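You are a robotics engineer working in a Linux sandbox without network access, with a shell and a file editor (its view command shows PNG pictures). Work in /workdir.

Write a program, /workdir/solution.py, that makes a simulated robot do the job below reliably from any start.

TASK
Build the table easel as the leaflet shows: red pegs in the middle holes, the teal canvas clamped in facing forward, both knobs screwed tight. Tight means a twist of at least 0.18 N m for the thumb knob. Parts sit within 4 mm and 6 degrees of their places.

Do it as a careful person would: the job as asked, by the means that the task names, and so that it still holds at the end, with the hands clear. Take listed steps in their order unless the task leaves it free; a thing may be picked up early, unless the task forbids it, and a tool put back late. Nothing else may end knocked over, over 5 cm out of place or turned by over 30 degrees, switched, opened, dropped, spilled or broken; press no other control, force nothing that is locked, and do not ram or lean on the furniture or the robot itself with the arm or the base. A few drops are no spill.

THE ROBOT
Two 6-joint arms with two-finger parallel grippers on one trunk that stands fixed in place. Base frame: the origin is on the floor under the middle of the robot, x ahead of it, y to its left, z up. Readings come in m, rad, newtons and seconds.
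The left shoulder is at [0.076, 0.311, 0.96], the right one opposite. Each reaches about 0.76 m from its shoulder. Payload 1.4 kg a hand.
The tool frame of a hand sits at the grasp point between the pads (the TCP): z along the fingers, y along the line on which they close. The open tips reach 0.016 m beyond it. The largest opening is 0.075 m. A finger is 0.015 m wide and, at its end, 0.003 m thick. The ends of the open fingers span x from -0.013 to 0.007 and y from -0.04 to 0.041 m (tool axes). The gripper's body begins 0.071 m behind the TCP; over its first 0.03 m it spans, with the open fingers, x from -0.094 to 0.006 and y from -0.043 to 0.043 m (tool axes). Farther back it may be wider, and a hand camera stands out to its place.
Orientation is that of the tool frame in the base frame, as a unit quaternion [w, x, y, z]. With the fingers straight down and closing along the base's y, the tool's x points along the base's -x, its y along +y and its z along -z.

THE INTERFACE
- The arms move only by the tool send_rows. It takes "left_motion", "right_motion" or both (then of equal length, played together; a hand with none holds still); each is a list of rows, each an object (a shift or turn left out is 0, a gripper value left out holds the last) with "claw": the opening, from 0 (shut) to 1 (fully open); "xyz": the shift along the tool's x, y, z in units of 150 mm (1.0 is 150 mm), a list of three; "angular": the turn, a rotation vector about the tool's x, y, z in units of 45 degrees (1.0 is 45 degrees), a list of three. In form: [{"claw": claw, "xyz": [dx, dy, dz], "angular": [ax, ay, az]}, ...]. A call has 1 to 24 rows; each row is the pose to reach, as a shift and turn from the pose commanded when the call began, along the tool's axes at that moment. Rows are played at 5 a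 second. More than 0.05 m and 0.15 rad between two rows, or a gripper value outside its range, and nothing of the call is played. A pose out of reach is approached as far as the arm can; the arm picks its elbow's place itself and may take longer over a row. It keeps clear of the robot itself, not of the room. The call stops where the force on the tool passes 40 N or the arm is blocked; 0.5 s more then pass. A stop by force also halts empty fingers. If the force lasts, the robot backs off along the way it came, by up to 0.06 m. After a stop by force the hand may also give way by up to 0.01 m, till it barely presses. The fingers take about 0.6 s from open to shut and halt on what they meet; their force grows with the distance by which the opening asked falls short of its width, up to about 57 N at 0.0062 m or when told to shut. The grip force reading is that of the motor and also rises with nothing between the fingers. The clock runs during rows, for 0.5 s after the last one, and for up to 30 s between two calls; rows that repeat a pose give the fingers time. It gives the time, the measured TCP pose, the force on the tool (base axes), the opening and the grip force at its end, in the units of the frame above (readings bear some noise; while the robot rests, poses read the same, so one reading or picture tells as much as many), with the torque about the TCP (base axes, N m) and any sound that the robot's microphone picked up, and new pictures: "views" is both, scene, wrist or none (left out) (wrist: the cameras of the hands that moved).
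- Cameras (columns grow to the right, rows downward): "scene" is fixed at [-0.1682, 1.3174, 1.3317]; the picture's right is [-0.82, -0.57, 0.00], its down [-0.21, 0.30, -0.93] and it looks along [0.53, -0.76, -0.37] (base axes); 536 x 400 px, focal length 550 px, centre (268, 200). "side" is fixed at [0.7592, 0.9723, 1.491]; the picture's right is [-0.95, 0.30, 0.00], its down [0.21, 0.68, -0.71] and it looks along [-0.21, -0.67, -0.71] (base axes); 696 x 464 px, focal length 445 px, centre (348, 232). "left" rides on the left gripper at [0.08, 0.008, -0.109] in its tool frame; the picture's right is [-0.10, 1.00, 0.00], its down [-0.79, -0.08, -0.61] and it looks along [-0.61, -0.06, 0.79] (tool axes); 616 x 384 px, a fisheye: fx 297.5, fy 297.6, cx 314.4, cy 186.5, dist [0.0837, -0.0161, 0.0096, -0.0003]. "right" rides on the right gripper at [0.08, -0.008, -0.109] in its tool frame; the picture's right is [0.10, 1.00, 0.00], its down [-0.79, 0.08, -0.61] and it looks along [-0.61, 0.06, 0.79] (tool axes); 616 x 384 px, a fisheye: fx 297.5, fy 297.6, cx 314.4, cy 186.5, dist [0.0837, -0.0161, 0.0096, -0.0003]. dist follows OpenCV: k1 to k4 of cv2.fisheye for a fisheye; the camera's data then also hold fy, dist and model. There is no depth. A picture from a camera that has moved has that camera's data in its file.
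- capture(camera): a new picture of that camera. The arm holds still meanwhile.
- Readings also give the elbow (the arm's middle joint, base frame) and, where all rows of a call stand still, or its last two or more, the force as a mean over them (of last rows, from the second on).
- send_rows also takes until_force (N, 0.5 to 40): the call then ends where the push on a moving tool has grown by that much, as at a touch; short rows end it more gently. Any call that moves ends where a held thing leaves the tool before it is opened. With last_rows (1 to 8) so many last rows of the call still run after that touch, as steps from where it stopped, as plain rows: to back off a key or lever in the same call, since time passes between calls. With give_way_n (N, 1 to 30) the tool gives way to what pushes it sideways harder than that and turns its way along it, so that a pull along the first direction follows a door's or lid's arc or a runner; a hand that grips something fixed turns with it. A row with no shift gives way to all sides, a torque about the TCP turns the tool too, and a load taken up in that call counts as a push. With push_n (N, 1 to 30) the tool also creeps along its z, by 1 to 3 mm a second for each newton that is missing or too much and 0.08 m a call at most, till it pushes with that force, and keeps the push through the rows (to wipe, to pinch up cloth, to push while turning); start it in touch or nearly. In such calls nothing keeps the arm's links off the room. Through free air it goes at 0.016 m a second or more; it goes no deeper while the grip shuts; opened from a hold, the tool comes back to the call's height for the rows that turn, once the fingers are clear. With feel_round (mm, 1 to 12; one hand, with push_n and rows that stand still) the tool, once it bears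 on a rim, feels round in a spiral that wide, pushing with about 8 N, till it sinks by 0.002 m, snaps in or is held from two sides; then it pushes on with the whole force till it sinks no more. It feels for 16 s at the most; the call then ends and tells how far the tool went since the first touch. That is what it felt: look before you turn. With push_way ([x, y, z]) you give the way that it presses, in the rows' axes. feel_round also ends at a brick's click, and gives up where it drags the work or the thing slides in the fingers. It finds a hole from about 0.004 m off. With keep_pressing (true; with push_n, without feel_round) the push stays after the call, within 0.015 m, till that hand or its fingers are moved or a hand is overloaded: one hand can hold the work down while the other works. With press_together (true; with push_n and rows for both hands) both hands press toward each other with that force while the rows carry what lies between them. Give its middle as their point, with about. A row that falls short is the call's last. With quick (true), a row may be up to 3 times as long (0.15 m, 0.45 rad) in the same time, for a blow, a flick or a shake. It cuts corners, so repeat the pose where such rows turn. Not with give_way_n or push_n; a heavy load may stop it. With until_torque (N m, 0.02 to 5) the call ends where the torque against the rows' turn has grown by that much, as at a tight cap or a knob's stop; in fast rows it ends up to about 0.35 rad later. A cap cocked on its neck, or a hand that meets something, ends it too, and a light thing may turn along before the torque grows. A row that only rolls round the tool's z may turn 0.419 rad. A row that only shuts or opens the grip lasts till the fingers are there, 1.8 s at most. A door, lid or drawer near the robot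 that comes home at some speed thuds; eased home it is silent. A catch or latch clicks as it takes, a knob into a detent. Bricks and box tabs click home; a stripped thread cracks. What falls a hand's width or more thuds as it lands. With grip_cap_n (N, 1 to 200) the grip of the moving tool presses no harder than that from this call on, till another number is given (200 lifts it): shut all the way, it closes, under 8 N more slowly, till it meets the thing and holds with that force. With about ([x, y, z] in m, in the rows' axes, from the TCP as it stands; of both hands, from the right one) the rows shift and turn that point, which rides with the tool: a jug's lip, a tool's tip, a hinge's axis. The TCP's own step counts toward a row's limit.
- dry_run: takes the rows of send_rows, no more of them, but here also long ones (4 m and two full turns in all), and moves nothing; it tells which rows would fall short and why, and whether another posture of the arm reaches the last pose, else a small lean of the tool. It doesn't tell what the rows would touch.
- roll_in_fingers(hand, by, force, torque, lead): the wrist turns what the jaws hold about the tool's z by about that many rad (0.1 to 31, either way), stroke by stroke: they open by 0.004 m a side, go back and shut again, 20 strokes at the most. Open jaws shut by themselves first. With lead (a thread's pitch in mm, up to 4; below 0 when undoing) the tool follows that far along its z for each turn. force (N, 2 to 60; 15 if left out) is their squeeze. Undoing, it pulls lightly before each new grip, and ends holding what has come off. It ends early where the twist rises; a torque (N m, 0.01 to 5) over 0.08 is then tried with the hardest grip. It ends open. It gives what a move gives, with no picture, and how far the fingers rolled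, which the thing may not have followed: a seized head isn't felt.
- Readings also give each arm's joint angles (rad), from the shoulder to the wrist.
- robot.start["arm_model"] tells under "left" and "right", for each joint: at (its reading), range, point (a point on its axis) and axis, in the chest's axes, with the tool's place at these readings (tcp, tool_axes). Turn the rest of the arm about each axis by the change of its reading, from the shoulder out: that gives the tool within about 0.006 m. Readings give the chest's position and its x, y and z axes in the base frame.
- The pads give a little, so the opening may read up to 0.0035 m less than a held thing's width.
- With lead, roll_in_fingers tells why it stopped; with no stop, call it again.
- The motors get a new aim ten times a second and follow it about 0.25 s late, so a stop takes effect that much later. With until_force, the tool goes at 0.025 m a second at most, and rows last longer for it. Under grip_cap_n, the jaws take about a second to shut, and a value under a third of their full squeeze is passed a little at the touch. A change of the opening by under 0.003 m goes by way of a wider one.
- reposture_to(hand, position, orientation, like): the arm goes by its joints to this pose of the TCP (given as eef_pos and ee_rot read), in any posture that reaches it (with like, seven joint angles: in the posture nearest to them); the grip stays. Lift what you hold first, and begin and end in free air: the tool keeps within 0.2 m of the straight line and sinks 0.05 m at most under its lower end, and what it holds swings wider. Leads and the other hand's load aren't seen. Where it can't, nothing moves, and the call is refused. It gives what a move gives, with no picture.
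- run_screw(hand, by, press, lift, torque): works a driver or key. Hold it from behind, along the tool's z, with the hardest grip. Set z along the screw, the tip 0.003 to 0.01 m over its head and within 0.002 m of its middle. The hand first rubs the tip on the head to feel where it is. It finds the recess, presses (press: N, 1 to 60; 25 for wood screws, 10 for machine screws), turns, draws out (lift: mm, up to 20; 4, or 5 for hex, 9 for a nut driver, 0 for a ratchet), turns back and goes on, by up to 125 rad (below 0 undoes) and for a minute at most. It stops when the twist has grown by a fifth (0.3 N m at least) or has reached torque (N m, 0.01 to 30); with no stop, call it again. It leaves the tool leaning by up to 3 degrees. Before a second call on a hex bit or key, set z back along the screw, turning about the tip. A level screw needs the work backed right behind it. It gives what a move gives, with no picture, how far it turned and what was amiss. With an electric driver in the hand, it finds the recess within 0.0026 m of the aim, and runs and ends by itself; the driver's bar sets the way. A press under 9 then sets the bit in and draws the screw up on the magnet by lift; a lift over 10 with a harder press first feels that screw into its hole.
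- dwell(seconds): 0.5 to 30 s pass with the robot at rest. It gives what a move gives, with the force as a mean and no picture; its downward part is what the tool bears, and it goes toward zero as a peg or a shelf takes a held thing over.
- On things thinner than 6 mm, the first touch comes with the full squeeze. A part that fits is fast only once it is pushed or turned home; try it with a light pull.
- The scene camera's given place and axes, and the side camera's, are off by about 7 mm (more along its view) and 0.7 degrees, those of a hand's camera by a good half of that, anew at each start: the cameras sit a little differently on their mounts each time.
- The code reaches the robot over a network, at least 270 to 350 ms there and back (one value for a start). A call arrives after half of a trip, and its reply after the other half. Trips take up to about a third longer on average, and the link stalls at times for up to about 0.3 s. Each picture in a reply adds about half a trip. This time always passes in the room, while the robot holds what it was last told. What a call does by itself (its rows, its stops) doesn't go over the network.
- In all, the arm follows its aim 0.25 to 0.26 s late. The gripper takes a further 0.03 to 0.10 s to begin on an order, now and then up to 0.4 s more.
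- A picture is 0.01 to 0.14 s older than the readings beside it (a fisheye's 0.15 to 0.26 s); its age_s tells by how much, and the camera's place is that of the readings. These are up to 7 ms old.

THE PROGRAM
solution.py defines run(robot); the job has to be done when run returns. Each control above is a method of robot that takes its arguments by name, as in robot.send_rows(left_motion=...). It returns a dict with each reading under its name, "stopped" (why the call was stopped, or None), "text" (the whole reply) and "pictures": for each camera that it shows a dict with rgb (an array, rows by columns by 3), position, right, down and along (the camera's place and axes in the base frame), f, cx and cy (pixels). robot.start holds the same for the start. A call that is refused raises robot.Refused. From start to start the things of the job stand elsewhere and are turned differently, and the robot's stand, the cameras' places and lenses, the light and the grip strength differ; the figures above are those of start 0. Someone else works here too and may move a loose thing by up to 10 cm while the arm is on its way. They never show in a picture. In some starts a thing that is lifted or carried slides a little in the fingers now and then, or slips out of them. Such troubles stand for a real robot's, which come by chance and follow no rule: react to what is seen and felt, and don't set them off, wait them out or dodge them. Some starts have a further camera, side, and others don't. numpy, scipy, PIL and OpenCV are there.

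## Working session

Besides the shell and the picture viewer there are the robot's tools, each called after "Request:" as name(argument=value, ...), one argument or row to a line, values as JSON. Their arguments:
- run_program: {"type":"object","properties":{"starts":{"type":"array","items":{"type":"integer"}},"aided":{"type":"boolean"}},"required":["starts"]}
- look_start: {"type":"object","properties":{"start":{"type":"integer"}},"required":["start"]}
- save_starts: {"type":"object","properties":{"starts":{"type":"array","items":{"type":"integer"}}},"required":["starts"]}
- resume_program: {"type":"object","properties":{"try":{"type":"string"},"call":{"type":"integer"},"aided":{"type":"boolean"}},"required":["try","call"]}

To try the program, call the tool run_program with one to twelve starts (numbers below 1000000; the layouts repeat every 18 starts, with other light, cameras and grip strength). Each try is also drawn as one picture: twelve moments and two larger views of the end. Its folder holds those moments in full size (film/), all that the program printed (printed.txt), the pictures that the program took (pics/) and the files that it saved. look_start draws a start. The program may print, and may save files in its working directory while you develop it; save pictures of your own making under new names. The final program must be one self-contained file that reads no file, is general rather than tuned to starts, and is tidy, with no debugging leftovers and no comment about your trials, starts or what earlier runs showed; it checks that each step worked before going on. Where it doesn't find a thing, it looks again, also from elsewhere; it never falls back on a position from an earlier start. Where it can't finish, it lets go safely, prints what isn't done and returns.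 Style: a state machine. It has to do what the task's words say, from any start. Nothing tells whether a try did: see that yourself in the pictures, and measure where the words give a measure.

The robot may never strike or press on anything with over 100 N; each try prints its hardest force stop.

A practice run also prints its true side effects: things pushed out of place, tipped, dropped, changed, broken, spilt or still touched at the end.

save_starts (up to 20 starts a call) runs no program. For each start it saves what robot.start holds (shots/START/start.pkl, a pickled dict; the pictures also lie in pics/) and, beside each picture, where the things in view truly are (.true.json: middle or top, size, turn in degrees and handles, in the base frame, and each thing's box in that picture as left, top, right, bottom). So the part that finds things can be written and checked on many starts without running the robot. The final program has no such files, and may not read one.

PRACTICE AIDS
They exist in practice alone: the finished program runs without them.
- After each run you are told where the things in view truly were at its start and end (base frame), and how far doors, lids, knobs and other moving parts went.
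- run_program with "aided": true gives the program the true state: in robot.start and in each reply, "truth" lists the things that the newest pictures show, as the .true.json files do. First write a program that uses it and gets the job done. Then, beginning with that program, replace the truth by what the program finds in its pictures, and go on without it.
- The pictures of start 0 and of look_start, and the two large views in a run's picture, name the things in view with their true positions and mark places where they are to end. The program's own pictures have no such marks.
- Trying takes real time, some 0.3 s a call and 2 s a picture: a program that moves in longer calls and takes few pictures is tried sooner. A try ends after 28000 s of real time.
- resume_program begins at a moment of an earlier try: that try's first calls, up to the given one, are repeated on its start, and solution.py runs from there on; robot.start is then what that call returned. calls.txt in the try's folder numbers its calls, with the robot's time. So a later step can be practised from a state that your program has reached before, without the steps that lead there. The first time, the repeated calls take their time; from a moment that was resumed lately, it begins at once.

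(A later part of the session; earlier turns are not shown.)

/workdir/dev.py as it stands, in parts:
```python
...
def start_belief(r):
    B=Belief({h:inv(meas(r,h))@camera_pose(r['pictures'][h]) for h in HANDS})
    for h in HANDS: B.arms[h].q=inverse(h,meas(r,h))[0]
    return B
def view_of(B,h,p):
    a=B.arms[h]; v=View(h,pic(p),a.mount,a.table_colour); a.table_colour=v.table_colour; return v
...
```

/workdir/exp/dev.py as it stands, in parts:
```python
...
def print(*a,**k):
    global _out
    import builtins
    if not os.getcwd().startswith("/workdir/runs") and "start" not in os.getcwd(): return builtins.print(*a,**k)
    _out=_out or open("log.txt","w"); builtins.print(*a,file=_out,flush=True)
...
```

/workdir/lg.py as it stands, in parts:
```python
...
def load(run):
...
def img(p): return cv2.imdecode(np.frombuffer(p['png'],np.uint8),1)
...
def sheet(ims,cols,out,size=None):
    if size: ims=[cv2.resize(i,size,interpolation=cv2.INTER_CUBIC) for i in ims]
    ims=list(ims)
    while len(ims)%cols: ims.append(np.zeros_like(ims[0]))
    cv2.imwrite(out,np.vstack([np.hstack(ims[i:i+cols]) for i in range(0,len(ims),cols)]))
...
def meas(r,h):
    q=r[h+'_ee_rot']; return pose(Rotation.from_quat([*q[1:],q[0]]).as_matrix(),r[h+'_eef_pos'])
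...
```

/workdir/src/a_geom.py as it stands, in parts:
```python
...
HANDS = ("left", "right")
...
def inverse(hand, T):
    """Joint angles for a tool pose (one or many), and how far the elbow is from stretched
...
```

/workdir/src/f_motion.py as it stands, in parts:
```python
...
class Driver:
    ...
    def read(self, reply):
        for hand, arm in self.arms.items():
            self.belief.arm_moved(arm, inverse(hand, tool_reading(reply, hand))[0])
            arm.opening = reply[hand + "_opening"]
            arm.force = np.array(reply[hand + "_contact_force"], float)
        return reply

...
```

```bash
cd /workdir; cat exp/base.py exp/dev.py exp/logger.py exp/e13.py; cat dev.py mock.py
```

```text
def calibrate(R):
    D=Hands(R); B=D.belief; D.planner=Planner(B); L,Rr=D.arms['left'],D.arms['right']
    th={(x['name'],tuple(x['centre'])):x for x in R.start['truth']}
    V=[View(h,R.start['pictures'][h],a.mount,a.table_colour) for h,a in D.arms.items()]
    for v in V: B.seat_camera(v)
    for a in (Rr,L):
        D.park(D.other(a))
        for q in SURVEY[a.hand]:
            D.travel(a,rad(q)); V.append(D.picture(a)); th.update({(x['name'],tuple(x['centre'])):x for x in R.last['truth']})
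    for x in th.values(): B.add(KIND[x['name']],true_pose(x),[0.001,0.001,2e-4,1e-3,1e-3,0.01] if 'leaf' not in x['name'] else [0.005,0.005,2e-3,0.02,1e-3,0.02])
    print(len(th),'things')
    qs={h:a.q for h,a in D.arms.items()}
    order=sorted(B.bodies,key=lambda b:-b.shape.radius if b.kind!='foot' else -1)
    for v in V:
        o=D.other(D.arms[v.hand]); o.q=parked(o); print(show(B.observe(v,order)))
    B.table=table_outline(B,V)
    for h,a in D.arms.items(): B.arm_moved(a,qs[h])
    D.steps=leaflet_steps(); V.clear()
    return D
def all_picks(D,b):
    K=D.planner.picks(b,b.pose)
    return K+(D.planner.skewed_picks(b,(8,16,24)) if b.kind=='canvas' else [])
def arrange(D,pl):
    B=D.belief; foot=B.all('foot')[0]; places=sum(D.steps,[]); todo=[pl]+[p for p in places if p.body is None and p is not pl]; reaches=[]; t=_time.process_time()
    for p in todo:
        tools=fitting_tools(p,places[:places.index(p)]); tools={a:tools for a in D.arms.values()}
        if p.kind=='canvas':
            K={(h.arm,h.grasp) for h in all_picks(D,B.all('canvas')[0])}; tools={a:[x for x in tools[a] if (a,x[0]) in K] for a in tools}
        reaches.append(Reach(tools))
    t1=_time.process_time(); st=Stands(B,foot); way=st.best(reaches,[]); print('arrange',len(way),way[-1]*vec(1e3,1e3,57.3),np.array([r.at(*way[-1:].T)[0] for r in reaches])*10,[b.kind for b in st.in_the_way(way)],'t %.1f %.1f'%(t1-t,_time.process_time()-t1))
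    path=[flat(x,y,TABLE_Z,yaw) for x,y,yaw in way]
    while len(path)>1:
        h,n=sliding_hold(D.planner,foot,path); print(' hold',h.arm.hand,GRASPS['foot'].index(h.grasp),n); D.slide(foot,h,path[:n]); path=path[n-1:]
def seat_of(D,pl): return D.belief.all('foot')[0].pose@pl.local
def fetch(D,b,pl):
    P=D.planner
    for _ in range(3):
        F=P.fittings(b,pl,seat_of(D,pl)); K=all_picks(D,b); pr=P.pairs(K,F); print('fetch',b.kind,len(F),len(K),pr and (pr[0][0],pr[0][1].arm.hand,GRASPS[b.kind].index(pr[0][1].grasp)))
        if pr and pr[0][0]>0.8: break
        s=P.stopover(b,K,F)
        if pr and (not s or s[0]<pr[0][0]+0.2): break
        print(' stop',s[0],s[2][:3,3]*1e3); D.pick(b,s[1][1]); D.set_down(b,s[2])
    D.pick(b,pr[0][1])
def retrack(D,arm):
    "dev only: take the truth"
    r=D.robot.capture(camera=arm.hand); B=D.belief
    for k in set(KIND[x['name']] for x in r['truth'])-{'leaflet'}:
        xs=[x for x in r['truth'] if KIND[x['name']]==k]; bs=[b for b in B.all(k) if b.parent is None]
        for x in xs:
            if bs and min(norm(np.array(x['centre'])-b.middle) for b in B.all(k))>0.004 and x['foot_top_z'][0]<0.75:
                b=min(bs,key=lambda b:norm(np.array(x['centre'])-b.middle)+(min(norm(np.array(y['centre'])-b.middle) for y in xs)<0.004)); print('truth',k,x['centre'],x['yaw'],x['tilt'],'moved',(np.array(x['centre'])-b.middle)*1e3); B.put(b,None,true_pose(x),ON_TABLE)
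BITE={'upright':0.008,'peg':0.008,'ledge':0.02,'clamp':0.02,'rail':0.006,'cup':0.006,'canvas':0.003,'knob':0.002}
def install(D,pl,name,go=True):
    B=D.belief; P=D.planner; free=[b for b in B.all(pl.kind) if not b.built_in]
    F=P.fittings(free[0],pl,seat_of(D,pl)); print('==',name,D.robot.calls)
    if not F or F[0].worth<0.35 or pl.kind=='canvas' and not P.pairs(all_picks(D,free[0]),F):
        arrange(D,pl); save_state(D.robot,D,'pre_'+name); F=P.fittings(free[0],pl,seat_of(D,pl))
    b=max(free,key=lambda b:(P.pairs(all_picks(D,b),F)+[(0,)])[0][0])
    for _ in range(3):
        try:
            D.F=None; fetch(D,b,pl); D.F=Fitting(D,b,pl); go and D.F.approach(); break
        except Trouble as e:
            say('TROUBLE',e); arm=b.parent or D.last_arm
            if b.parent and arm.opening>0.004 or 'no clear' in str(e): raise
            B.put(b,None,laid_flat(b,b.pose),ON_TABLE); D.jaws_to(arm,0.05); retrack(D,arm)
    save_state(D.robot,D,'at_'+name)
def finish(D,name):
    F=D.F; pl=F.place; F.enter(BITE[pl.kind])
    if pl.entry>0.04: F.advance(pl.entry-0.04,0.0); F.recheck()
    F.advance(-0.001,1.0 if pl.kind in('upright','peg') else 0.0); F.recheck(); F.release(); F.body.built_in=True; pl.body=F.body; D.withdraw(F.arm); save_state(D.robot,D,name)
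def sequence(R,D,first,last):
    places=sum(D.steps,[])
    for k in range(first,last):
        pl=places[k]; name=pl.kind+str(k); install(D,pl,name); finish(D,name)
import pickle, time as _time, os, traceback
KIND={'easel foot':'foot','easel upright':'upright','stop peg':'peg','palette cup':'cup','easel ledge':'ledge','teal canvas':'canvas','canvas clamp':'clamp','head rail':'rail','thumb knob':'knob','peg block':'peg block','canvas block':'canvas block','easel leaflet':'leaflet'}
def true_pose(x):
    c=x['centre'];y=rad(x['yaw']);k=KIND[x['name']]
    if k=='upright': return flat(c[0],c[1],0.747,y)@turn(EX,-np.pi/2)@shift(0,0,-0.1335)@turn(EZ,np.pi)
    if k=='peg': return flat(*c,y)@turn(EX,rad(x['tilt']))@shift(0,0,0.002)
    return flat(c[0],c[1],x['foot_top_z'][0],y)
def down(h,p,tilt,roll=0.0,yaw=0.0):
    d=np.array(p)-arm_base(h); a=np.arctan2(d[1],d[0])+rad(yaw)
    return pose(rotation(EZ*a)@rotation(-EY*rad(tilt))@TOOL_DOWN@rotation(EZ*rad(roll)),p)
def run(robot):
    R=Logged(robot)
    np.set_printoptions(precision=1,suppress=True,linewidth=200,formatter={'float':lambda x:'%6.1f'%x})
    try: main(R)
    except Exception as e: print(traceback.format_exc()); say("FAILED",repr(e))
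    finally: R.dump()
#STATE
import io
class _P(pickle.Pickler):
    def persistent_id(self,o):
        if isinstance(o,Shape): return ('shape',[k for k,v in SHAPES.items() if v is o][0])
        if isinstance(o,View): return ('none',0)
        if type(o).__name__=='Logged': return ('robot',0)
        if isinstance(o,type) and o.__name__ in globals() and globals()[o.__name__] is o: return ('class',o.__name__)
class _U(pickle.Unpickler):
    robot=None
    def persistent_load(self,p): return {'shape':lambda:SHAPES[p[1]],'robot':lambda:self.robot,'class':lambda:globals()[p[1]],'none':lambda:None}[p[0]]()
def freeze(o): f=io.BytesIO(); _P(f).dump(o); return f.getvalue()
def thaw(b,R=None): u=_U(io.BytesIO(b)); u.robot=R; return u.load()
def save_state(R,D,name):
    open('ck_%s.pkl'%name,'wb').write(freeze((R.calls,D))); print('CK',name,'call',R.calls)
def load_state(R,path):
    R.calls,D=thaw(open('/workdir/runs/'+path+'.pkl','rb').read(),R); return D
def show(F): return ' '.join('%s %.2f/%d'%(b.kind[:3],f.quality,f.lines) for b,f in F.items() if f.lines>4)
def delta(A,B_):
    E=inv(A)@B_; return np.r_[E[:3,3]*1e3,np.degrees(rotvec(E))]
def tr(r,name): return [(x['centre'],x['yaw'],x['tilt']) for x in r.get('truth',[]) if KIND[x['name']]==name]
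_out=None
def print(*a,**k):
    global _out
    import builtins
    if not os.getcwd().startswith("/workdir/runs") and "start" not in os.getcwd(): return builtins.print(*a,**k)
    _out=_out or open("log.txt","w"); builtins.print(*a,file=_out,flush=True)
def say(*a):
    import builtins; builtins.print(*a); print(*a)
def _seen(self,arm,view,fits):
    self.last_arm=arm
    print('  look',arm.hand[0],self.robot.calls,show(fits)); self.robot.note('state',(self.robot.calls,freeze(self.belief)))
Hands.seen=_seen
import pickle, time as _time
class Logged:
    def __init__(self, robot):
        self._r=robot; self.calls=0; self.start=robot.start; self.Refused=robot.Refused; self.f=open('log.pkl','wb'); self.put(('start',{},self._slim(robot.start))); self.texts=[]
    def put(self,x): pickle.dump(x,self.f); self.f.flush()
    def _slim(self, r):
        if not isinstance(r,dict): return r
        d=dict(r)
        d['pictures']={k:{**{a:b for a,b in v.items() if a!='rgb'},'png':cv2.imencode('.png',np.ascontiguousarray(v['rgb'][:,:,::-1]))[1].tobytes()} for k,v in (r.get('pictures') or {}).items()}
        return d
    def __getattr__(self, name):
        f=getattr(self._r,name)
        def g(**kw):
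            self.calls+=1
            try: r=f(**kw)
            except self.Refused as e:
                self.put((name,kw,'REFUSED '+str(e))); print('REFUSED',name,e); raise
            self.put((name,kw,self._slim(r))); self.last=r; self.texts=self.texts[-3:]+[r.get('text')]
            return r
        return g
    def note(self, what, data): self.put(('note',{'what':what},data))
    def dump(self): self.f.close()
def tq(D,arm):
    r=D.robot.last; return 'twist %.3f lag %s force %s'%(-np.array(r[arm.hand+'_wrist_torque'])@D.F.axes()[:,2],(inverse(arm.hand,arm.command)[0]-arm.q)*1e3,arm.force)
def state(D,F):
    F.belief.loosen(F.foot,BUMPED*2); F.look(); r=D.robot.last
    print('  depth %.1f'%(F.depth()*1e3),F.misses()[0]*1e3,[x for x in tr(r,'knob') if x[0][2]>0.9],tr(r,'foot'),tr(r,'rail'))
def knob(D,pl,name,own):
    install(D,pl,name,False); F=D.F; arm=F.arm; B=D.belief; b=F.body
    axis=lambda d: F.part_at(d)@inv(F.spin)
    room=lambda: D.room(arm,without=[b],opening=KNOB_OPENING)
    def bare():
        r=room(); r.load=None; return r
    S=longest_stroke(bare(),[axis(pl.entry+HOVER),axis(0.004)],inv(b.local)); print('opening',arm.opening); say('span',np.degrees([S.first,S.last]))
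    F.spin=turn(EZ,-S.first); F.approach()
    F.line_up(); D.glide(arm,F.tool_at(pl.entry-0.003),0.002); print(' in',delta(F.part_at(0),b.pose))
    F.advance(0.002,0.5,0.003,2); F.recheck(); state(D,F)
    def release():
        d=F.depth(); D.relax(arm); D.jaws_to(arm,KNOB_OPENING)
        if b.parent is arm: B.put(b,F.foot,F.part_at(d),np.zeros(6)); B.loosen(b,(0.001,0.001,0.002,0.02,0.02,0),b.pose)
        B.loosen(b,(0,0,0.001,0,0,0),b.pose); state(D,F)
    stops=0
    for k in range(18):
        K=axis(F.depth()-0.0015)
        if k>0 and not own and abs(S.tool[2,2])>0.99:
            r=D.robot.roll_in_fingers(hand=arm.hand,by=6.28,torque=0.25,lead=1.5); print(r['text']); D.read(r); D.resume(arm,r); stops+=0.6*(F.depth()<0.001)
        else:
            try: D.follow(arm,arm.solve(S.poses(K,S.first,S.last))[0],0.12,until_torque=TWIST); print('stroke',k,np.degrees(S.last-S.first),np.degrees(np.arccos(-S.tool[2,2])),tq(D,arm))
            except Trouble as e: say('STOP',k,str(e)[:150]); print(D.robot.texts[-2]); stops+=1
        release()
        if stops>=2: break
        K=axis(F.depth()); opts=[longest_stroke(bare(),[K],g.T) for g in GRASPS['knob']]; old=S
        S=max(opts,key=lambda s:s.worth)
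        if not own and opts[0].last-opts[0].first>1.2: S=opts[0]; S.first=(S.first+S.last)/2
        T=K@turn(EZ,-S.first)@S.tool
        if np.allclose(old.tool,S.tool,atol=0.01):
            now=-yaw_of(inv(K)@arm.tool()@inv(S.tool)); now+=2*np.pi*round(((S.first+S.last)/2-now)/2/np.pi); D.follow(arm,arm.solve(S.poses(K,now,S.first))[0],0.2)
        else:
            D.line(arm,moved(arm.tool(),0.035*K[:3,2])); D.go(arm,moved(T,0.035*K[:3,2])); D.look(arm); D.line(arm,moved(axis(F.depth())@turn(EZ,-S.first)@S.tool,0.012*K[:3,2]))
        D.look(arm); D.glide(arm,axis(F.depth())@turn(EZ,-S.first)@S.tool); D.jaws_to(arm,0.0); print('  opening',arm.opening)
    b.built_in=True; pl.body=b; D.withdraw(arm)
def main(R):
    D=calibrate(R); S=D.steps; D.steps=[S[0],S[5],S[6]]; places=sum(D.steps,[]); save_state(R,D,'cal')
    sequence(R,D,0,3)
    knob(D,places[3],'knob3',True)
    knob(D,places[4],'knob4',False)
# offline helpers that work with the real modules
import sys; sys.path.insert(0,'/workdir/src')
from lg import *
import glob,os
import re
for _f in sorted(glob.glob('/workdir/src/*.py')): exec(compile(re.sub(r'^from [a-z]_\w+ import \*','',open(_f).read(),flags=re.M),_f,'exec'))
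from truth import things
import time
import time as _time
KIND={'easel foot':'foot','easel upright':'upright','stop peg':'peg','palette cup':'cup','easel ledge':'ledge','teal canvas':'canvas','canvas clamp':'clamp','head rail':'rail','thumb knob':'knob','peg block':'peg block','canvas block':'canvas block','easel leaflet':'leaflet'}
def true_pose(x):
    c=x['centre'];y=rad(x['yaw']);k=KIND[x['name']]
    if k=='upright': return flat(c[0],c[1],0.747,y)@turn(EX,-np.pi/2)@shift(0,0,-0.1335)
    if k=='peg': return flat(*c,y)@turn(EX,PEGSIGN*rad(x['tilt']))@shift(0,0,0.002)
    return flat(c[0],c[1],x['foot_top_z'][0],y)
PEGSIGN=-1
def pic(p): return {**p,'rgb':img(p)[:,:,::-1]} if 'png' in p else p
def overlay(B,view,s=2,bodies=None,box=None,gamma=0.75,fingers=False,none=False):
    im=cv2.resize((255*(view.image[:,:,::-1]/255).clip(0,1)**gamma).astype(np.uint8),None,fx=s,fy=s,interpolation=cv2.INTER_CUBIC)
    C=B.camera(view); eye=C[:3,3]
    items=[(b.shape,b.pose,B.scenery(b)) for b in (bodies or B.bodies)]
    if none: items=[]
    if fingers: items+=[(sh,T,[]) for sh,T in B.arms[view.hand].gripper()]
    for sh,T,oth in items:
        k,P,_,_=sh.edges_seen_from(apply(inv(T),eye)); P=P[~sh.hides(apply(inv(T),eye),sh.points[k],-0.0003)]; P=apply(T,P); P=P[~hidden(eye,P,oth,0)]
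        Pc=apply(inv(C),P); Pc=Pc[Pc[:,2]>0.01]
        for u in (view.project(Pc)+.5)*s-.5:
            if 0<=u[0]<im.shape[1]-1 and 0<=u[1]<im.shape[0]-1: cv2.circle(im,(int(round(u[0])),int(round(u[1]))),1 if s>2.5 else 0,(255,255,0),-1)
    if box: im=im[int(box[1]*s):int(box[3]*s),int(box[0]*s):int(box[2]*s)]
    return im
def start_belief(r):
    B=Belief({h:inv(meas(r,h))@camera_pose(r['pictures'][h]) for h in HANDS})
    for h in HANDS: B.arms[h].q=inverse(h,meas(r,h))[0]
    return B
def view_of(B,h,p):
    a=B.arms[h]; v=View(h,pic(p),a.mount,a.table_colour); a.table_colour=v.table_colour; return v
exec(open('/workdir/exp/dev.py').read())
import functools
@functools.lru_cache(3)
def looks(run):
    """(call index, hand, picture, belief after the look)"""
    out=[]; last=None
    for name,kw,r in load(run):
        if name=='capture': last=(kw['camera'],r['pictures'][kw['camera']])
        if name=='note' and kw['what']=='state' and last: out.append((r[0],*last,r[1])); last=None
    return out
def scene_at(item):
    n,h,p,st=item; B=thaw(st); return B,view_of(B,h,p)
def film(run,calls,s=1.25,cols=2,out='tmp/a.png',box=None,raw=False):
    ims=[]
    for it in looks(run):
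        if it[0] in calls:
            B,v=scene_at(it); bx=box[it[0]] if isinstance(box,dict) else box
            im=np.ascontiguousarray(overlay(B,v,s,box=bx,none=raw))
            cv2.putText(im,'%d %s'%(it[0],it[1]),(5,20),0,0.6,(0,255,255),2); ims.append(im)
    sheet(ims,cols,out)
def closeups(runs,kind,point,size=0.03,n=6,px=300,out='tmp/a.png',cols=6,cond=None,lines=True,gamma=0.75):
    """the nearest unhidden views of a point of a part, as virtual pinhole crops"""
    C_=[]
    for run in runs:
        for it in looks(run):
            B=thaw(it[3]); a=B.arms[it[1]]; v=a.lens; C=a.tool()@a.camera_in_tool()
            for b in B.all(kind):
                P=apply(b.pose,point); c=apply(inv(C),P)
                if c[2]<0.02 or not v.inside(v.project(c),25) or hidden(C[:3,3],P[None],B.scenery(b),0.003)[0]: continue
                d=unit(apply(inv(b.pose),C[:3,3])-point)
                if cond and not cond(b,d): continue
                C_.append((norm(c),d,run,it,B.bodies.index(b)))
    C_.sort(key=lambda x:x[0]); ch=[]
    for c in C_:
        if all(norm(c[1]-o[1])>0.2 for o in ch): ch.append(c)
    ims=[]
    for dist,d,run,it,k in ch[:n]:
        B,v=scene_at(it); b=B.bodies[k]; C=B.camera(v); eye=C[:3,3]; P=apply(b.pose,point)
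        F=frame(eye,P-eye,-b.pose[:3,2] if abs(d[2])<0.9 else b.pose[:3,1]); u=(np.arange(px)-px/2+.5)/px*size
        G=np.dstack([*np.meshgrid(u,u),np.full((px,px),dist)])
        im=sample(np.array(pic(it[2])['rgb'],np.float32),v.project(apply(inv(C)@F,G)),cv2.INTER_LANCZOS4); im=np.ascontiguousarray((255*(im[:,:,::-1]/255).clip(0,1)**gamma).astype(np.uint8))
        if lines:
            kk,Q,_,_=b.shape.edges_seen_from(apply(inv(b.pose),eye)); Q=Q[~b.shape.hides(apply(inv(b.pose),eye),b.shape.points[kk],-0.0003)]; Q=apply(inv(F)@b.pose,Q)
            for x,y in Q[:,:2]/Q[:,2:]*dist/size*px+px/2: cv2.circle(im,(int(x),int(y)),1,(255,255,0),-1)
        cv2.putText(im,'%s %d d%.0f'%(run[5:],it[0],dist*1e3),(3,12),0,0.4,(0,255,255)); ims.append(im)
    sheet(ims,cols,out)
# a kinematic stand-in for the robot: catches crashes of the code, shows planning failures
exec(open("/workdir/dev.py").read())
import time as _time
class Mock:
    class Refused(Exception): pass
    def __init__(s,start):
        s.start=start; s.calls=0; s.T={h:tool_reading(start,h) for h in HANDS}; s.open={h:0.0749 for h in HANDS}; s.t=0; s.last={}; s.texts=['','']; s.width=lambda h:0.02
    def reply(s):
        r={'stopped':None,'text':'','time_s':s.t,'truth':[]}
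        for h in HANDS:
            q=Rotation.from_matrix(s.T[h][:3,:3]).as_quat(); r.update({h+'_eef_pos':s.T[h][:3,3],h+'_ee_rot':[q[3],*q[:3]],h+'_opening':s.open[h],h+'_contact_force':[0,0,0],h+'_wrist_torque':[0,0,0]})
        s.last=r; s.calls+=1; return r
    def send_rows(s,**kw):
        h=[k for k in kw if 'motion' in k][0][:-7]; rows=kw[h+'_motion']; last=np.eye(4); assert 0<len(rows)<=24
        for row in rows:
            T=pose(rotation(np.array(row['angular'])*np.pi/4),np.array(row['xyz'])*0.15); d,a=apart(last,T); assert d<0.05 and a<0.15,(d,a); last=T
        s.T[h]=s.T[h]@last; s.t+=0.2*len(rows)+0.9
        if 'claw' in row: s.open[h]=row['claw']*0.0749 if row['claw']>0 else s.width(h)
        return s.reply()
    def reposture_to(s,hand,position,orientation): return s.reply()
    def roll_in_fingers(s,**k): return s.reply()
    def capture(s,camera): s.t+=0.4; return s.reply()
    def note(s,*a): pass
DROOP=np.zeros(6); WEIGHT={}
_route=Room.route
def route(s,a,b,r):
    t=_time.process_time(); w=_route(s,a,b,r); t=_time.process_time()-t
    if t>1.0 or w is None: print('   route',w and len(w),'%.1f s'%t,s.gaps([a,b])*1e3)
    return w
Room.route=route
```

View /workdir/start0/pics/000_side.png

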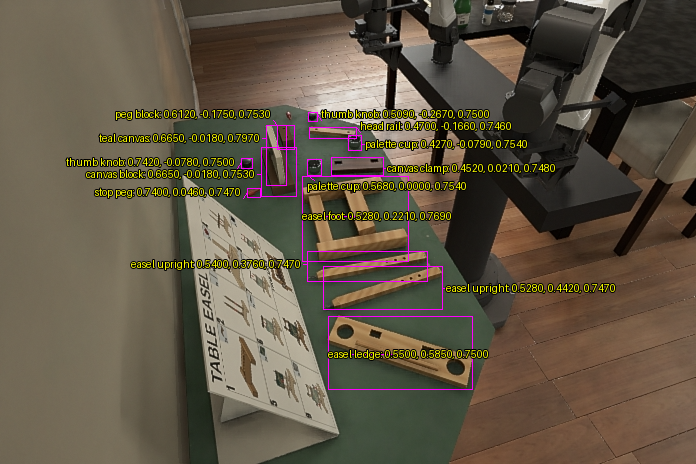

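```bash
cd /workdir; cat lg.py truth.py build.py; cat t.py; ls runs; ls runs/018_start19 | head -30; du -sh runs; df -h . | tail -1
```

```text
import pickle, cv2, numpy as np, glob, sys
def load(run):
    if isinstance(run,int) or run.isdigit(): run=glob.glob('/workdir/runs/%03d_*'%int(run))[0]
    if '/' not in run: run='/workdir/runs/'+run
    f=open(run+'/log.pkl','rb'); log=[]
    while True:
        try: x=pickle.load(f)
        except Exception: break
        log+=x if isinstance(x,list) else [x]
    return log
def img(p): return cv2.imdecode(np.frombuffer(p['png'],np.uint8),1)
def pics(log):
    out=[]
    for i,(n,kw,r) in enumerate(log):
        if isinstance(r,dict) and 'pictures' in r:
            for c,p in r['pictures'].items(): out.append((i,c,p))
    return out
def sheet(ims,cols,out,size=None):
    if size: ims=[cv2.resize(i,size,interpolation=cv2.INTER_CUBIC) for i in ims]
    ims=list(ims)
    while len(ims)%cols: ims.append(np.zeros_like(ims[0]))
    cv2.imwrite(out,np.vstack([np.hstack(ims[i:i+cols]) for i in range(0,len(ims),cols)]))
sys.path.insert(0,'/workdir/src')
from a_geom import *
def meas(r,h):
    q=r[h+'_ee_rot']; return pose(Rotation.from_quat([*q[1:],q[0]]).as_matrix(),r[h+'_eef_pos'])
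def commands(log):
    cmd={h:meas(log[0][2],h) for h in HANDS}
    for i,(n,kw,r) in enumerate(log):
        if isinstance(r,str): continue
        if n=='reposture_to':
            h=kw['hand'];q=kw['orientation'];cmd[h]=pose(Rotation.from_quat([*q[1:],q[0]]).as_matrix(),kw['position'])
        elif n=='send_rows':
            h=[k for k in kw if 'motion' in k][0][:-7]; row=kw[h+'_motion'][-1]
            cmd[h]=cmd[h]@pose(rotation(np.array(row.get('angular',[0,0,0]))*np.pi/4),np.array(row.get('xyz',[0,0,0]))*0.15)
        else: continue
        yield i,h,cmd[h],r
np.set_printoptions(precision=1,suppress=True,linewidth=200,formatter={'float':lambda x:'%6.1f'%x})
def plot(series,w=220,h=220,title=''):
    im=np.full((h,w,3),255,np.uint8)
    X=np.concatenate([np.asarray(s[0],float) for s in series]);Y=np.concatenate([np.asarray(s[1],float) for s in series])
    x0,x1,y0,y1=X.min(),X.max()+1e-9,Y.min(),Y.max()+1e-9
    cols=[(200,0,0),(0,0,220),(0,150,0),(0,0,0),(200,0,200),(0,160,200)]
    for k,(x,y) in enumerate(series):
        p=np.c_[10+(np.asarray(x)-x0)/(x1-x0)*(w-20),h-10-(np.asarray(y)-y0)/(y1-y0)*(h-30)].astype(np.int32)
        cv2.polylines(im,[p],False,cols[k%6],1,cv2.LINE_AA)
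        for q in p: cv2.circle(im,tuple(map(int,q)),1,cols[k%6],-1)
    cv2.putText(im,'%s y %.1f..%.1f'%(title,y0,y1),(2,12),0,0.4,(0,0,0))
    cv2.rectangle(im,(0,0),(w-1,h-1),(180,180,180))
    return im

def joints_from_reading(hand, reading):
    q, s = np.array(reading, float), SIDE[hand]
    return vec(-s * q[0], q[1], q[3], q[4], s * (q[5] - np.pi / 2), s * q[6])
import json
def things(s):
    th={}
    for cam in ['scene','side','left','right']:
        try: t=json.load(open(f'/workdir/shots/{s}/pics/000_{cam}.true.json'))
        except FileNotFoundError: continue
        for i,x in enumerate(t['things']):
            th[(x['name'],tuple(x['centre']))]=x
    return list(th.values())
import sys, re
def build(files, out='solution.py'):
    txt=''
    for f in files:
        s=open(f).read()
        s=re.sub(r'^from [a-z]_\w+ import \*\n','',s,flags=re.M)
        txt+=s.strip('\n')+'\n\n\n'
    open(out,'w').write(txt.rstrip('\n')+'\n')
    compile(txt,out,'exec')
    print('built',len(txt.splitlines()),'lines')
if __name__=='__main__': build(sys.argv[1:])
exec(open("mock.py").read())
import time as _time
exec(open('exp/base.py').read()); exec(open('exp/e13.py').read())
import pickle
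st=pickle.load(open('shots/5/start.pkl','rb')); R=Mock(st); D=Hands(R); B=D.belief; D.planner=Planner(B)
class R_: pass
B.table=load_state(R_(),'014_start5/ck_cal').belief.table
for x in things(5): B.add(KIND[x['name']],true_pose(x),ON_TABLE)
import collections
Hands.look=lambda s,arm,needed=None: collections.defaultdict(lambda:None)
g=Hands.grip
def grip(s,b,h): R.width=lambda _:h.grasp.width; g(s,b,h)
Hands.grip=grip
save_state=lambda *a:None
calibrate=lambda R:D
D.steps=leaflet_steps(); main(R); print(R.t,R.calls)
002_start0
003_start0
004_start4
005_start0
005_start18
005_start36
006_start4
007_start1
008_start0
009_start0
009_start18
009_start36
009_start54
010_start0
011_start10
011_start5
012_start0
012_start10
012_start5
013_start5
014_start10
014_start5
015_start5
016_start5
017_start5
018_start19
018_start20
018_start21
018_start22
018_start23
018_start25
018_start26
018_start28
018_start30
018_start31
018_start32
018_start33
calls.txt
ck_cal.pkl
film
film.png
log.pkl
log.txt
pics
printed.txt
solution.py
1.4G	runs
/dev/vda        252G  2.9G   79G   4% /
```

```bash
cd /workdir; grep -v '^ adv\|^lined' runs/018_start30/log.txt | cut -c1-230 | sed -n 14,70p; echo; cat runs/018_start30/printed.txt | tail -20 | cut -c1-600
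```

```text
foo 0.93/133 lea 0.95/66 led 0.95/130 upr 0.90/121 upr 0.64/124 can 0.90/36 can 0.68/38 peg 0.87/6 kno 0.87/12
foo 0.86/92 lea 1.00/36 led 0.96/143 upr 0.74/73 upr 0.72/87 can 0.91/16 can 0.60/15 cla 0.84/70 rai 0.86/41 peg 0.85/17 cup 0.48/11 cup 0.65/14 peg 0.59/9 peg 0.74/8 kno 0.80/10 kno 0.89/9
CK cal call 26
== upright0 26
fetch upright 14 15 (np.float64(1.2968563569140068), 'left', 31)
  look l 28 foo 0.87/135 lea 0.78/42 led 0.95/133 upr 0.00/160 upr 0.98/124 cla 0.79/53
TROUBLE the upright is not where it was
truth cup [0.458, -0.353, 0.754] -38.0 0 moved [  -3.9    3.5    0.0]
truth upright [0.442, 0.339, 0.747] -85.0 90 moved [ -52.0   30.3   -0.0]
fetch upright 14 17 (np.float64(1.3700948783632505), 'left', 17)
  look l 32 foo 0.85/89 lea 1.00/9 led 0.96/110 upr 1.00/168 upr 0.92/73 cla 0.71/85
  look l 34 foo 0.79/84 led 0.96/110 upr 1.00/150 upr 0.94/72 cla 0.62/75
  grip miss [  -1.4   -0.1   -1.0    0.0   -0.2   -0.0] opening 0.019
TROUBLE the jaws are empty: the upright has slipped out
fetch upright 14 17 (np.float64(1.3685428929827417), 'left', 17)
  look l 41 foo 0.84/90 lea 0.89/9 led 0.95/107 upr 1.00/153 upr 0.87/78 cla 0.72/83
  look l 43 foo 0.81/82 led 0.95/106 upr 1.00/151 upr 0.94/72 cla 0.60/76
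  grip miss [  -0.7    0.2   -0.7    0.0   -0.2    0.0] opening 0.0192
TROUBLE the jaws are empty: the upright has slipped out
CK at_upright0 call 49
Traceback (most recent call last):
  File "solution.py", line 2125, in run
    try: main(R)
         ~~~~^^^
  File "solution.py", line 2280, in main
    sequence(R,D,0,3)
    ~~~~~~~~^^^^^^^^^
  File "solution.py", line 2236, in sequence
    pl=places[k]; name=pl.kind+str(k); install(D,pl,name); finish(D,name)
                                                           ~~~~~~^^^^^^^^
  File "solution.py", line 2230, in finish
    F=D.F; pl=F.place; F.enter(BITE[pl.kind])
              ^^^^^^^
AttributeError: 'NoneType' object has no attribute 'place'

FAILED AttributeError("'NoneType' object has no attribute 'place'")

TROUBLE the upright is not where it was
TROUBLE the jaws are empty: the upright has slipped out
TROUBLE the jaws are empty: the upright has slipped out
FAILED AttributeError("'NoneType' object has no attribute 'place'")
```

```bash
cd /workdir; for s in 19 20 21 22 23 25 26 28 30 31 32 33; do echo "== $s"; grep -h 'TROUBLE\|^truth\|in hand change' runs/018_start$s/log.txt | cut -c1-200; done; grep -h 'TROUBLE\|^truth\|in hand change' runs/014_start5/log.txt runs/014_start10/log.txt runs/012*/log.txt 2>/dev/null| cut -c1-200; tail -3 runs/014_start5/calls.txt
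```

```text
== 19
  in hand change [   0.4    2.8    5.9    1.5   -0.1   -0.1]
TROUBLE the left arm was stopped: stopped in row 24 (left hand): the arm was blocked; the commanded pose is now the measured one
== 20
  in hand change [   0.3    2.4   -0.3    1.1   -0.1   -0.0]
  in hand change [   0.8    1.5    0.1    0.5   -0.4   -0.0]
== 21
  in hand change [   0.7    1.4   -0.7    1.0   -0.3    0.0]
  in hand change [   0.6    1.8   -0.5    0.7   -0.2   -0.0]
== 22
  in hand change [   0.2    0.3   -0.7   -0.7   -0.1   -0.1]
  in hand change [   0.5    1.8   -0.6    0.3   -0.2   -0.0]
== 23
  in hand change [   0.1    1.7   -0.3    1.0   -0.0   -0.0]
  in hand change [   0.4    0.3   -0.2    0.3   -0.2    0.1]
  in hand change [   0.1    0.1   -0.1    0.2   -0.3   -0.1]
  in hand change [   0.8   -0.1   -0.2   -0.4    2.3   -0.0]
== 25
  in hand change [   0.3    0.4   -1.3    0.2   -0.0    0.1]
  in hand change [  -0.0    0.0    0.3    0.1    0.1    0.0]
  in hand change [   1.7    0.1   -0.3    0.1    0.2   -0.1]
  in hand change [   0.8    0.0   -1.1   -0.0    2.5    0.0]
== 26
  in hand change [   0.1    2.5   -0.6    1.5   -0.0   -0.4]
  in hand change [   0.1    1.3   -0.2    0.4   -0.1   -0.4]
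  in hand change [   0.5   -0.0    0.2   -0.5    0.1   -0.2]
  in hand change [   0.1   -0.1    1.6   -0.3   -0.2   -0.0]
  in hand change [   0.4   -0.0    0.9   -0.0    0.3    0.0]
== 28
  in hand change [  -0.4    1.7   -0.3    0.7    0.3   -0.0]
  in hand change [   0.1    1.3   -0.1    0.3    0.0    0.0]
TROUBLE the right arm was stopped: stopped in row 2 (right hand): the force on the tool passed its limit at 40 N (the readings are from after the stop); the commanded pose is now the measured one
  in hand change [  -0.9   -0.4    0.2    0.1   -0.5    0.6]
TROUBLE the rail is not where it was
truth rail [0.584, -0.228, 0.746] 155.0 0 moved [  87.0  -24.6    0.0]
  in hand change [   0.1    0.1   -0.0    0.0   -0.2    0.1]
  in hand change [  -0.3    0.1    0.7    0.3    0.6   -0.3]
  in hand change [  -0.7    0.1    0.8    0.1    0.0   -0.0]
== 30
TROUBLE the upright is not where it was
truth cup [0.458, -0.353, 0.754] -38.0 0 moved [  -3.9    3.5    0.0]
truth upright [0.442, 0.339, 0.747] -85.0 90 moved [ -52.0   30.3   -0.0]
TROUBLE the jaws are empty: the upright has slipped out
TROUBLE the jaws are empty: the upright has slipped out
== 31
  in hand change [   0.5    1.5   -0.3    0.5   -0.3   -0.3]
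  in hand change [   1.0    1.1   -0.6    0.3   -0.6   -0.0]
== 32
== 33
  in hand change [   0.1    0.9   -0.5    0.6   -0.1   -0.0]
  in hand change [   0.4    0.9   -0.0    0.5   -0.3    0.1]
  in hand change [   0.0    0.1   -0.6    0.3    0.2    0.0]
  in hand change [   0.0    0.0    0.0    0.0    0.0    0.0]
  in hand change [   0.0    0.7    0.4    0.3    0.2    0.0]
  in hand change [   0.2    0.2   -0.5   -0.4   -0.1   -0.0]
  in hand change [  -0.3    0.1   -0.2    0.4    0.3   -0.1]
  in hand change [  -0.4    1.0   -0.5    0.0   -0.5   -0.6]
  in hand change [   1.5    0.9   -0.2    0.7   -0.9    0.1]
  in hand change [  -0.5    0.1    0.5    0.1    0.2    0.1]
  in hand change [   0.0    0.0    0.0    0.0    0.0    0.0]
  in hand change [   0.1   -0.1    0.3    0.0   -0.8    0.2]
  in hand change [   0.0    0.9   -0.4    0.4    0.0    0.0]
441 972.5 s capture
442 973.3 s capture
443 976.8 s send_rows
```

```bash
cd /workdir; cat > t.py <<'E'
exec(open("dev.py").read())
L=load('018_start30'); n=0
for name,kw,r in L:
    if name=='note' or name=='start': continue
    n+=1
    if n>=33:
        if name=='send_rows':
            rows=[v for k,v in kw.items() if 'motion' in k][0]
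            print(n,name,len(rows),r['time_s'],np.array(r['left_eef_pos'])*1e3,r['left_opening'],r['left_grasp_force'],r['stopped'], '|',r['text'][-260:].replace('\n',' ') if r['left_opening']<0.004 else '')
        else: print(n,name,[ (x['centre'],x['yaw'],x['tilt']) for x in r.get('truth',[]) if 'upr' in x['name']])
L=load('014_start10'); 
for name,kw,r in L:
    if isinstance(r,dict) and r.get('stopped'): print(r['time_s'],r['stopped'])
E
python3 t.py; cat runs/014_start10/printed.txt | cut -c1-200 | grep -v look | tail -20; grep -c . runs/014_start5/calls.txt; grep 'CK' runs/014_start5/printed.txt
```

```text
33 send_rows 12 73.4 [ 394.4  335.0  775.5] 0.0463 0.1 None | 
34 capture [([0.442, 0.339, 0.747], -85.0, 90), ([0.486, 0.378, 0.747], -92.0, 90)]
35 send_rows 11 77.4 [ 396.3  335.2  758.4] 0.0463 0.0 None | 
36 send_rows 2 78.9 [ 396.3  335.3  758.4] 0.019 54.5 None | 
37 send_rows 6 81.1 [ 397.1  334.3  797.0] 0.0 37.5 None | s: [-0.998, -0.044, 0.0, 1.442, 1.203, 1.571, 0.002] right_elbow: [0.0627, -0.3079, 1.2246] left joints allow a turn about the tool's z of: [2.094, -2.094] chest position: [0.0001, 0.0001, 0.9599] chest axes: [[1.0, 0.0, 0.0], [0.0, 1.0, 0.0], [0.0, 0.0, 1.0]]
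38 send_rows 2 82.9 [ 397.3  335.5  798.8] 0.0505 0.1 None | 
39 capture [([0.439, 0.337, 0.747], -85.0, 90), ([0.486, 0.378, 0.747], -92.0, 90)]
40 send_rows 3 85.1 [ 397.5  334.2  797.5] 0.0465 0.0 None | 
41 capture [([0.439, 0.337, 0.747], -85.0, 90), ([0.486, 0.378, 0.747], -92.0, 90)]
42 send_rows 12 89.3 [ 392.2  331.6  776.1] 0.0465 0.0 None | 
43 capture [([0.439, 0.337, 0.747], -85.0, 90), ([0.486, 0.378, 0.747], -92.0, 90)]
44 send_rows 11 93.2 [ 392.5  333.4  758.2] 0.0465 0.1 None | 
45 send_rows 2 94.8 [ 392.5  333.3  758.3] 0.0192 55.5 None | 
46 send_rows 6 97.3 [ 392.5  333.2  795.4] 0.0001 42.7 stopped in row 6 (left hand): the held thing left the tool; the commanded pose is now the measured one |  allow a turn about the tool's z of: [2.094, -2.094] chest position: [0.0001, 0.0001, 0.9599] chest axes: [[1.0, 0.0, 0.0], [0.0, 1.0, 0.0], [0.0, 0.0, 1.0]] stopped in row 6 (left hand): the held thing left the tool; the commanded pose is now the measured one
47 reposture_to [([0.436, 0.336, 0.747], -85.0, 90), ([0.486, 0.378, 0.747], -92.0, 90)]
48 send_rows 2 100.1 [ 392.5  333.1  795.4] 0.0494 0.1 None | 
49 capture [([0.436, 0.336, 0.747], -85.0, 90), ([0.486, 0.378, 0.747], -92.0, 90)]
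== upright0 26
FAILED Trouble('the upright does not enter')
443
```

```bash
cd /workdir; for s in 19 20 21 22 23 25 26 28 30 31 32 33; do d=runs/018_start$s; a=$(stat -c %Y $d/solution.py); b=$(stat -c %Y $d/log.pkl); c=$(stat -c %Y $d/ck_cal.pkl); echo $s $(date -d @$a +%T) cal $((c-a)) total $((b-a)) $(tail -1 $d/calls.txt) pics $(grep -c capture $d/calls.txt); done; for d in runs/014_start5 runs/014_start10; do a=$(stat -c %Y $d/solution.py); for f in $(ls -tr $d/ck_*); do echo $f $(( $(stat -c %Y $f)-a )); done; grep -c capture $d/calls.txt; done; grep CK runs/014_start5/log.txt; grep CK runs/018_start26/log.txt;  d=runs/018_start26; a=$(stat -c %Y $d/solution.py); for f in $(ls -tr $d/ck_*); do echo $f $(( $(stat -c %Y $f)-a )); done
```

```text
19 23:48:15 cal 108 total 162 36 80.2 s reposture_to pics 15
20 23:48:15 cal 112 total 520 112 241.7 s capture pics 45
21 23:48:17 cal 110 total 1009 225 460.0 s send_rows pics 85
22 23:48:12 cal 106 total 513 110 236.9 s send_rows pics 42
23 23:46:44 cal 119 total 1111 237 518.8 s capture pics 84
25 23:46:44 cal 120 total 1113 235 506.4 s capture pics 87
26 23:46:43 cal 110 total 2209 465 991.8 s capture pics 169
28 23:47:28 cal 117 total 1394 327 693.1 s capture pics 118
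30 23:47:28 cal 128 total 215 49 100.5 s capture pics 20
31 23:47:32 cal 124 total 1110 242 509.9 s send_rows pics 93
32 23:47:28 cal 110 total 217 43 103.6 s capture pics 15
33 23:46:45 cal 120 total 105 26 51.4 s capture pics 12
runs/014_start5/ck_cal.pkl 97
runs/014_start5/ck_at_upright0.pkl 177
runs/014_start5/ck_upright0.pkl 282
runs/014_start5/ck_at_upright1.pkl 388
runs/014_start5/ck_upright1.pkl 505
runs/014_start5/ck_at_peg2.pkl 676
runs/014_start5/ck_peg2.pkl 768
runs/014_start5/ck_at_peg3.pkl 901
runs/014_start5/ck_peg3.pkl 987
runs/014_start5/ck_pre_ledge4.pkl 1103
runs/014_start5/ck_at_ledge4.pkl 1241
runs/014_start5/ck_ledge4.pkl 1424
runs/014_start5/ck_at_canvas5.pkl 1495
runs/014_start5/ck_canvas5.pkl 1571
runs/014_start5/ck_at_clamp6.pkl 1714
runs/014_start5/ck_clamp6.pkl 1852
runs/014_start5/ck_at_rail7.pkl 1924
runs/014_start5/ck_rail7.pkl 2015
157
runs/014_start10/ck_cal.pkl 97
runs/014_start10/ck_at_upright0.pkl 174
39
CK cal call 26
CK at_upright0 call 39
CK upright0 call 61
CK at_upright1 call 77
CK upright1 call 100
CK at_peg2 call 136
CK peg2 call 160
CK at_peg3 call 194
CK peg3 call 214
CK pre_ledge4 call 236
CK at_ledge4 call 268
CK ledge4 call 311
CK at_canvas5 call 326
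CK canvas5 call 344
CK at_clamp6 call 379
CK clamp6 call 407
CK at_rail7 call 424
CK rail7 call 443
CK cal call 26
CK at_upright0 call 39
CK upright0 call 116
CK at_upright1 call 132
CK upright1 call 155
CK pre_rail2 call 173
CK at_rail2 call 186
CK rail2 call 210
CK at_knob3 call 221
CK at_knob4 call 414
runs/018_start26/ck_cal.pkl 110
runs/018_start26/ck_at_upright0.pkl 196
runs/018_start26/ck_upright0.pkl 575
runs/018_start26/ck_at_upright1.pkl 666
runs/018_start26/ck_upright1.pkl 771
runs/018_start26/ck_pre_rail2.pkl 835
runs/018_start26/ck_at_rail2.pkl 900
runs/018_start26/ck_rail2.pkl 1000
runs/018_start26/ck_at_knob3.pkl 1044
runs/018_start26/ck_at_knob4.pkl 1940
```

```bash
cd /workdir; export OMP_NUM_THREADS=1 OPENBLAS_NUM_THREADS=1; cat > sv.py <<'E'
exec(open("/workdir/dev.py").read())
def survey_data(run):
    L=load(run); st=L[0][2]; B=start_belief(st); th={(x['name'],tuple(x['centre'])):x for x in st.get('truth',[])}
    V=[view_of(B,h,st['pictures'][h]) for h in HANDS]; others=[B.arms['right'].q,B.arms['left'].q]; cur={h:B.arms[h].q for h in HANDS}
    for name,kw,r in L[1:]:
        if name=='capture':
            h=kw['camera']; V.append(view_of(B,h,r['pictures'][h])); th.update({(x['name'],tuple(x['centre'])):x for x in r.get('truth',[])})
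            others.append(cur['left' if h=='right' else 'right'])
            if len(V)==14: break
        elif name=='send_rows': cur={h:inverse(h,meas(r,h))[0] for h in HANDS}
    for v,o in zip(V,others): v.other_q=o
    return B,V,list(th.values()),st
RUNS=['018_start%d'%s for s in (19,20,21,22,23,25,26,28,30,31,32,33)]
E
cat > t.py <<'E'
exec(open("sv.py").read())
B,V,th,st=survey_data('018_start25')
sheet([v.image[:,:,::-1].clip(0,255).astype(np.uint8) for v in V]+[img(st['pictures']['scene'])],3,'tmp/a.png',(616,384))
E
python3 t.py
```

```text
(no output)
```

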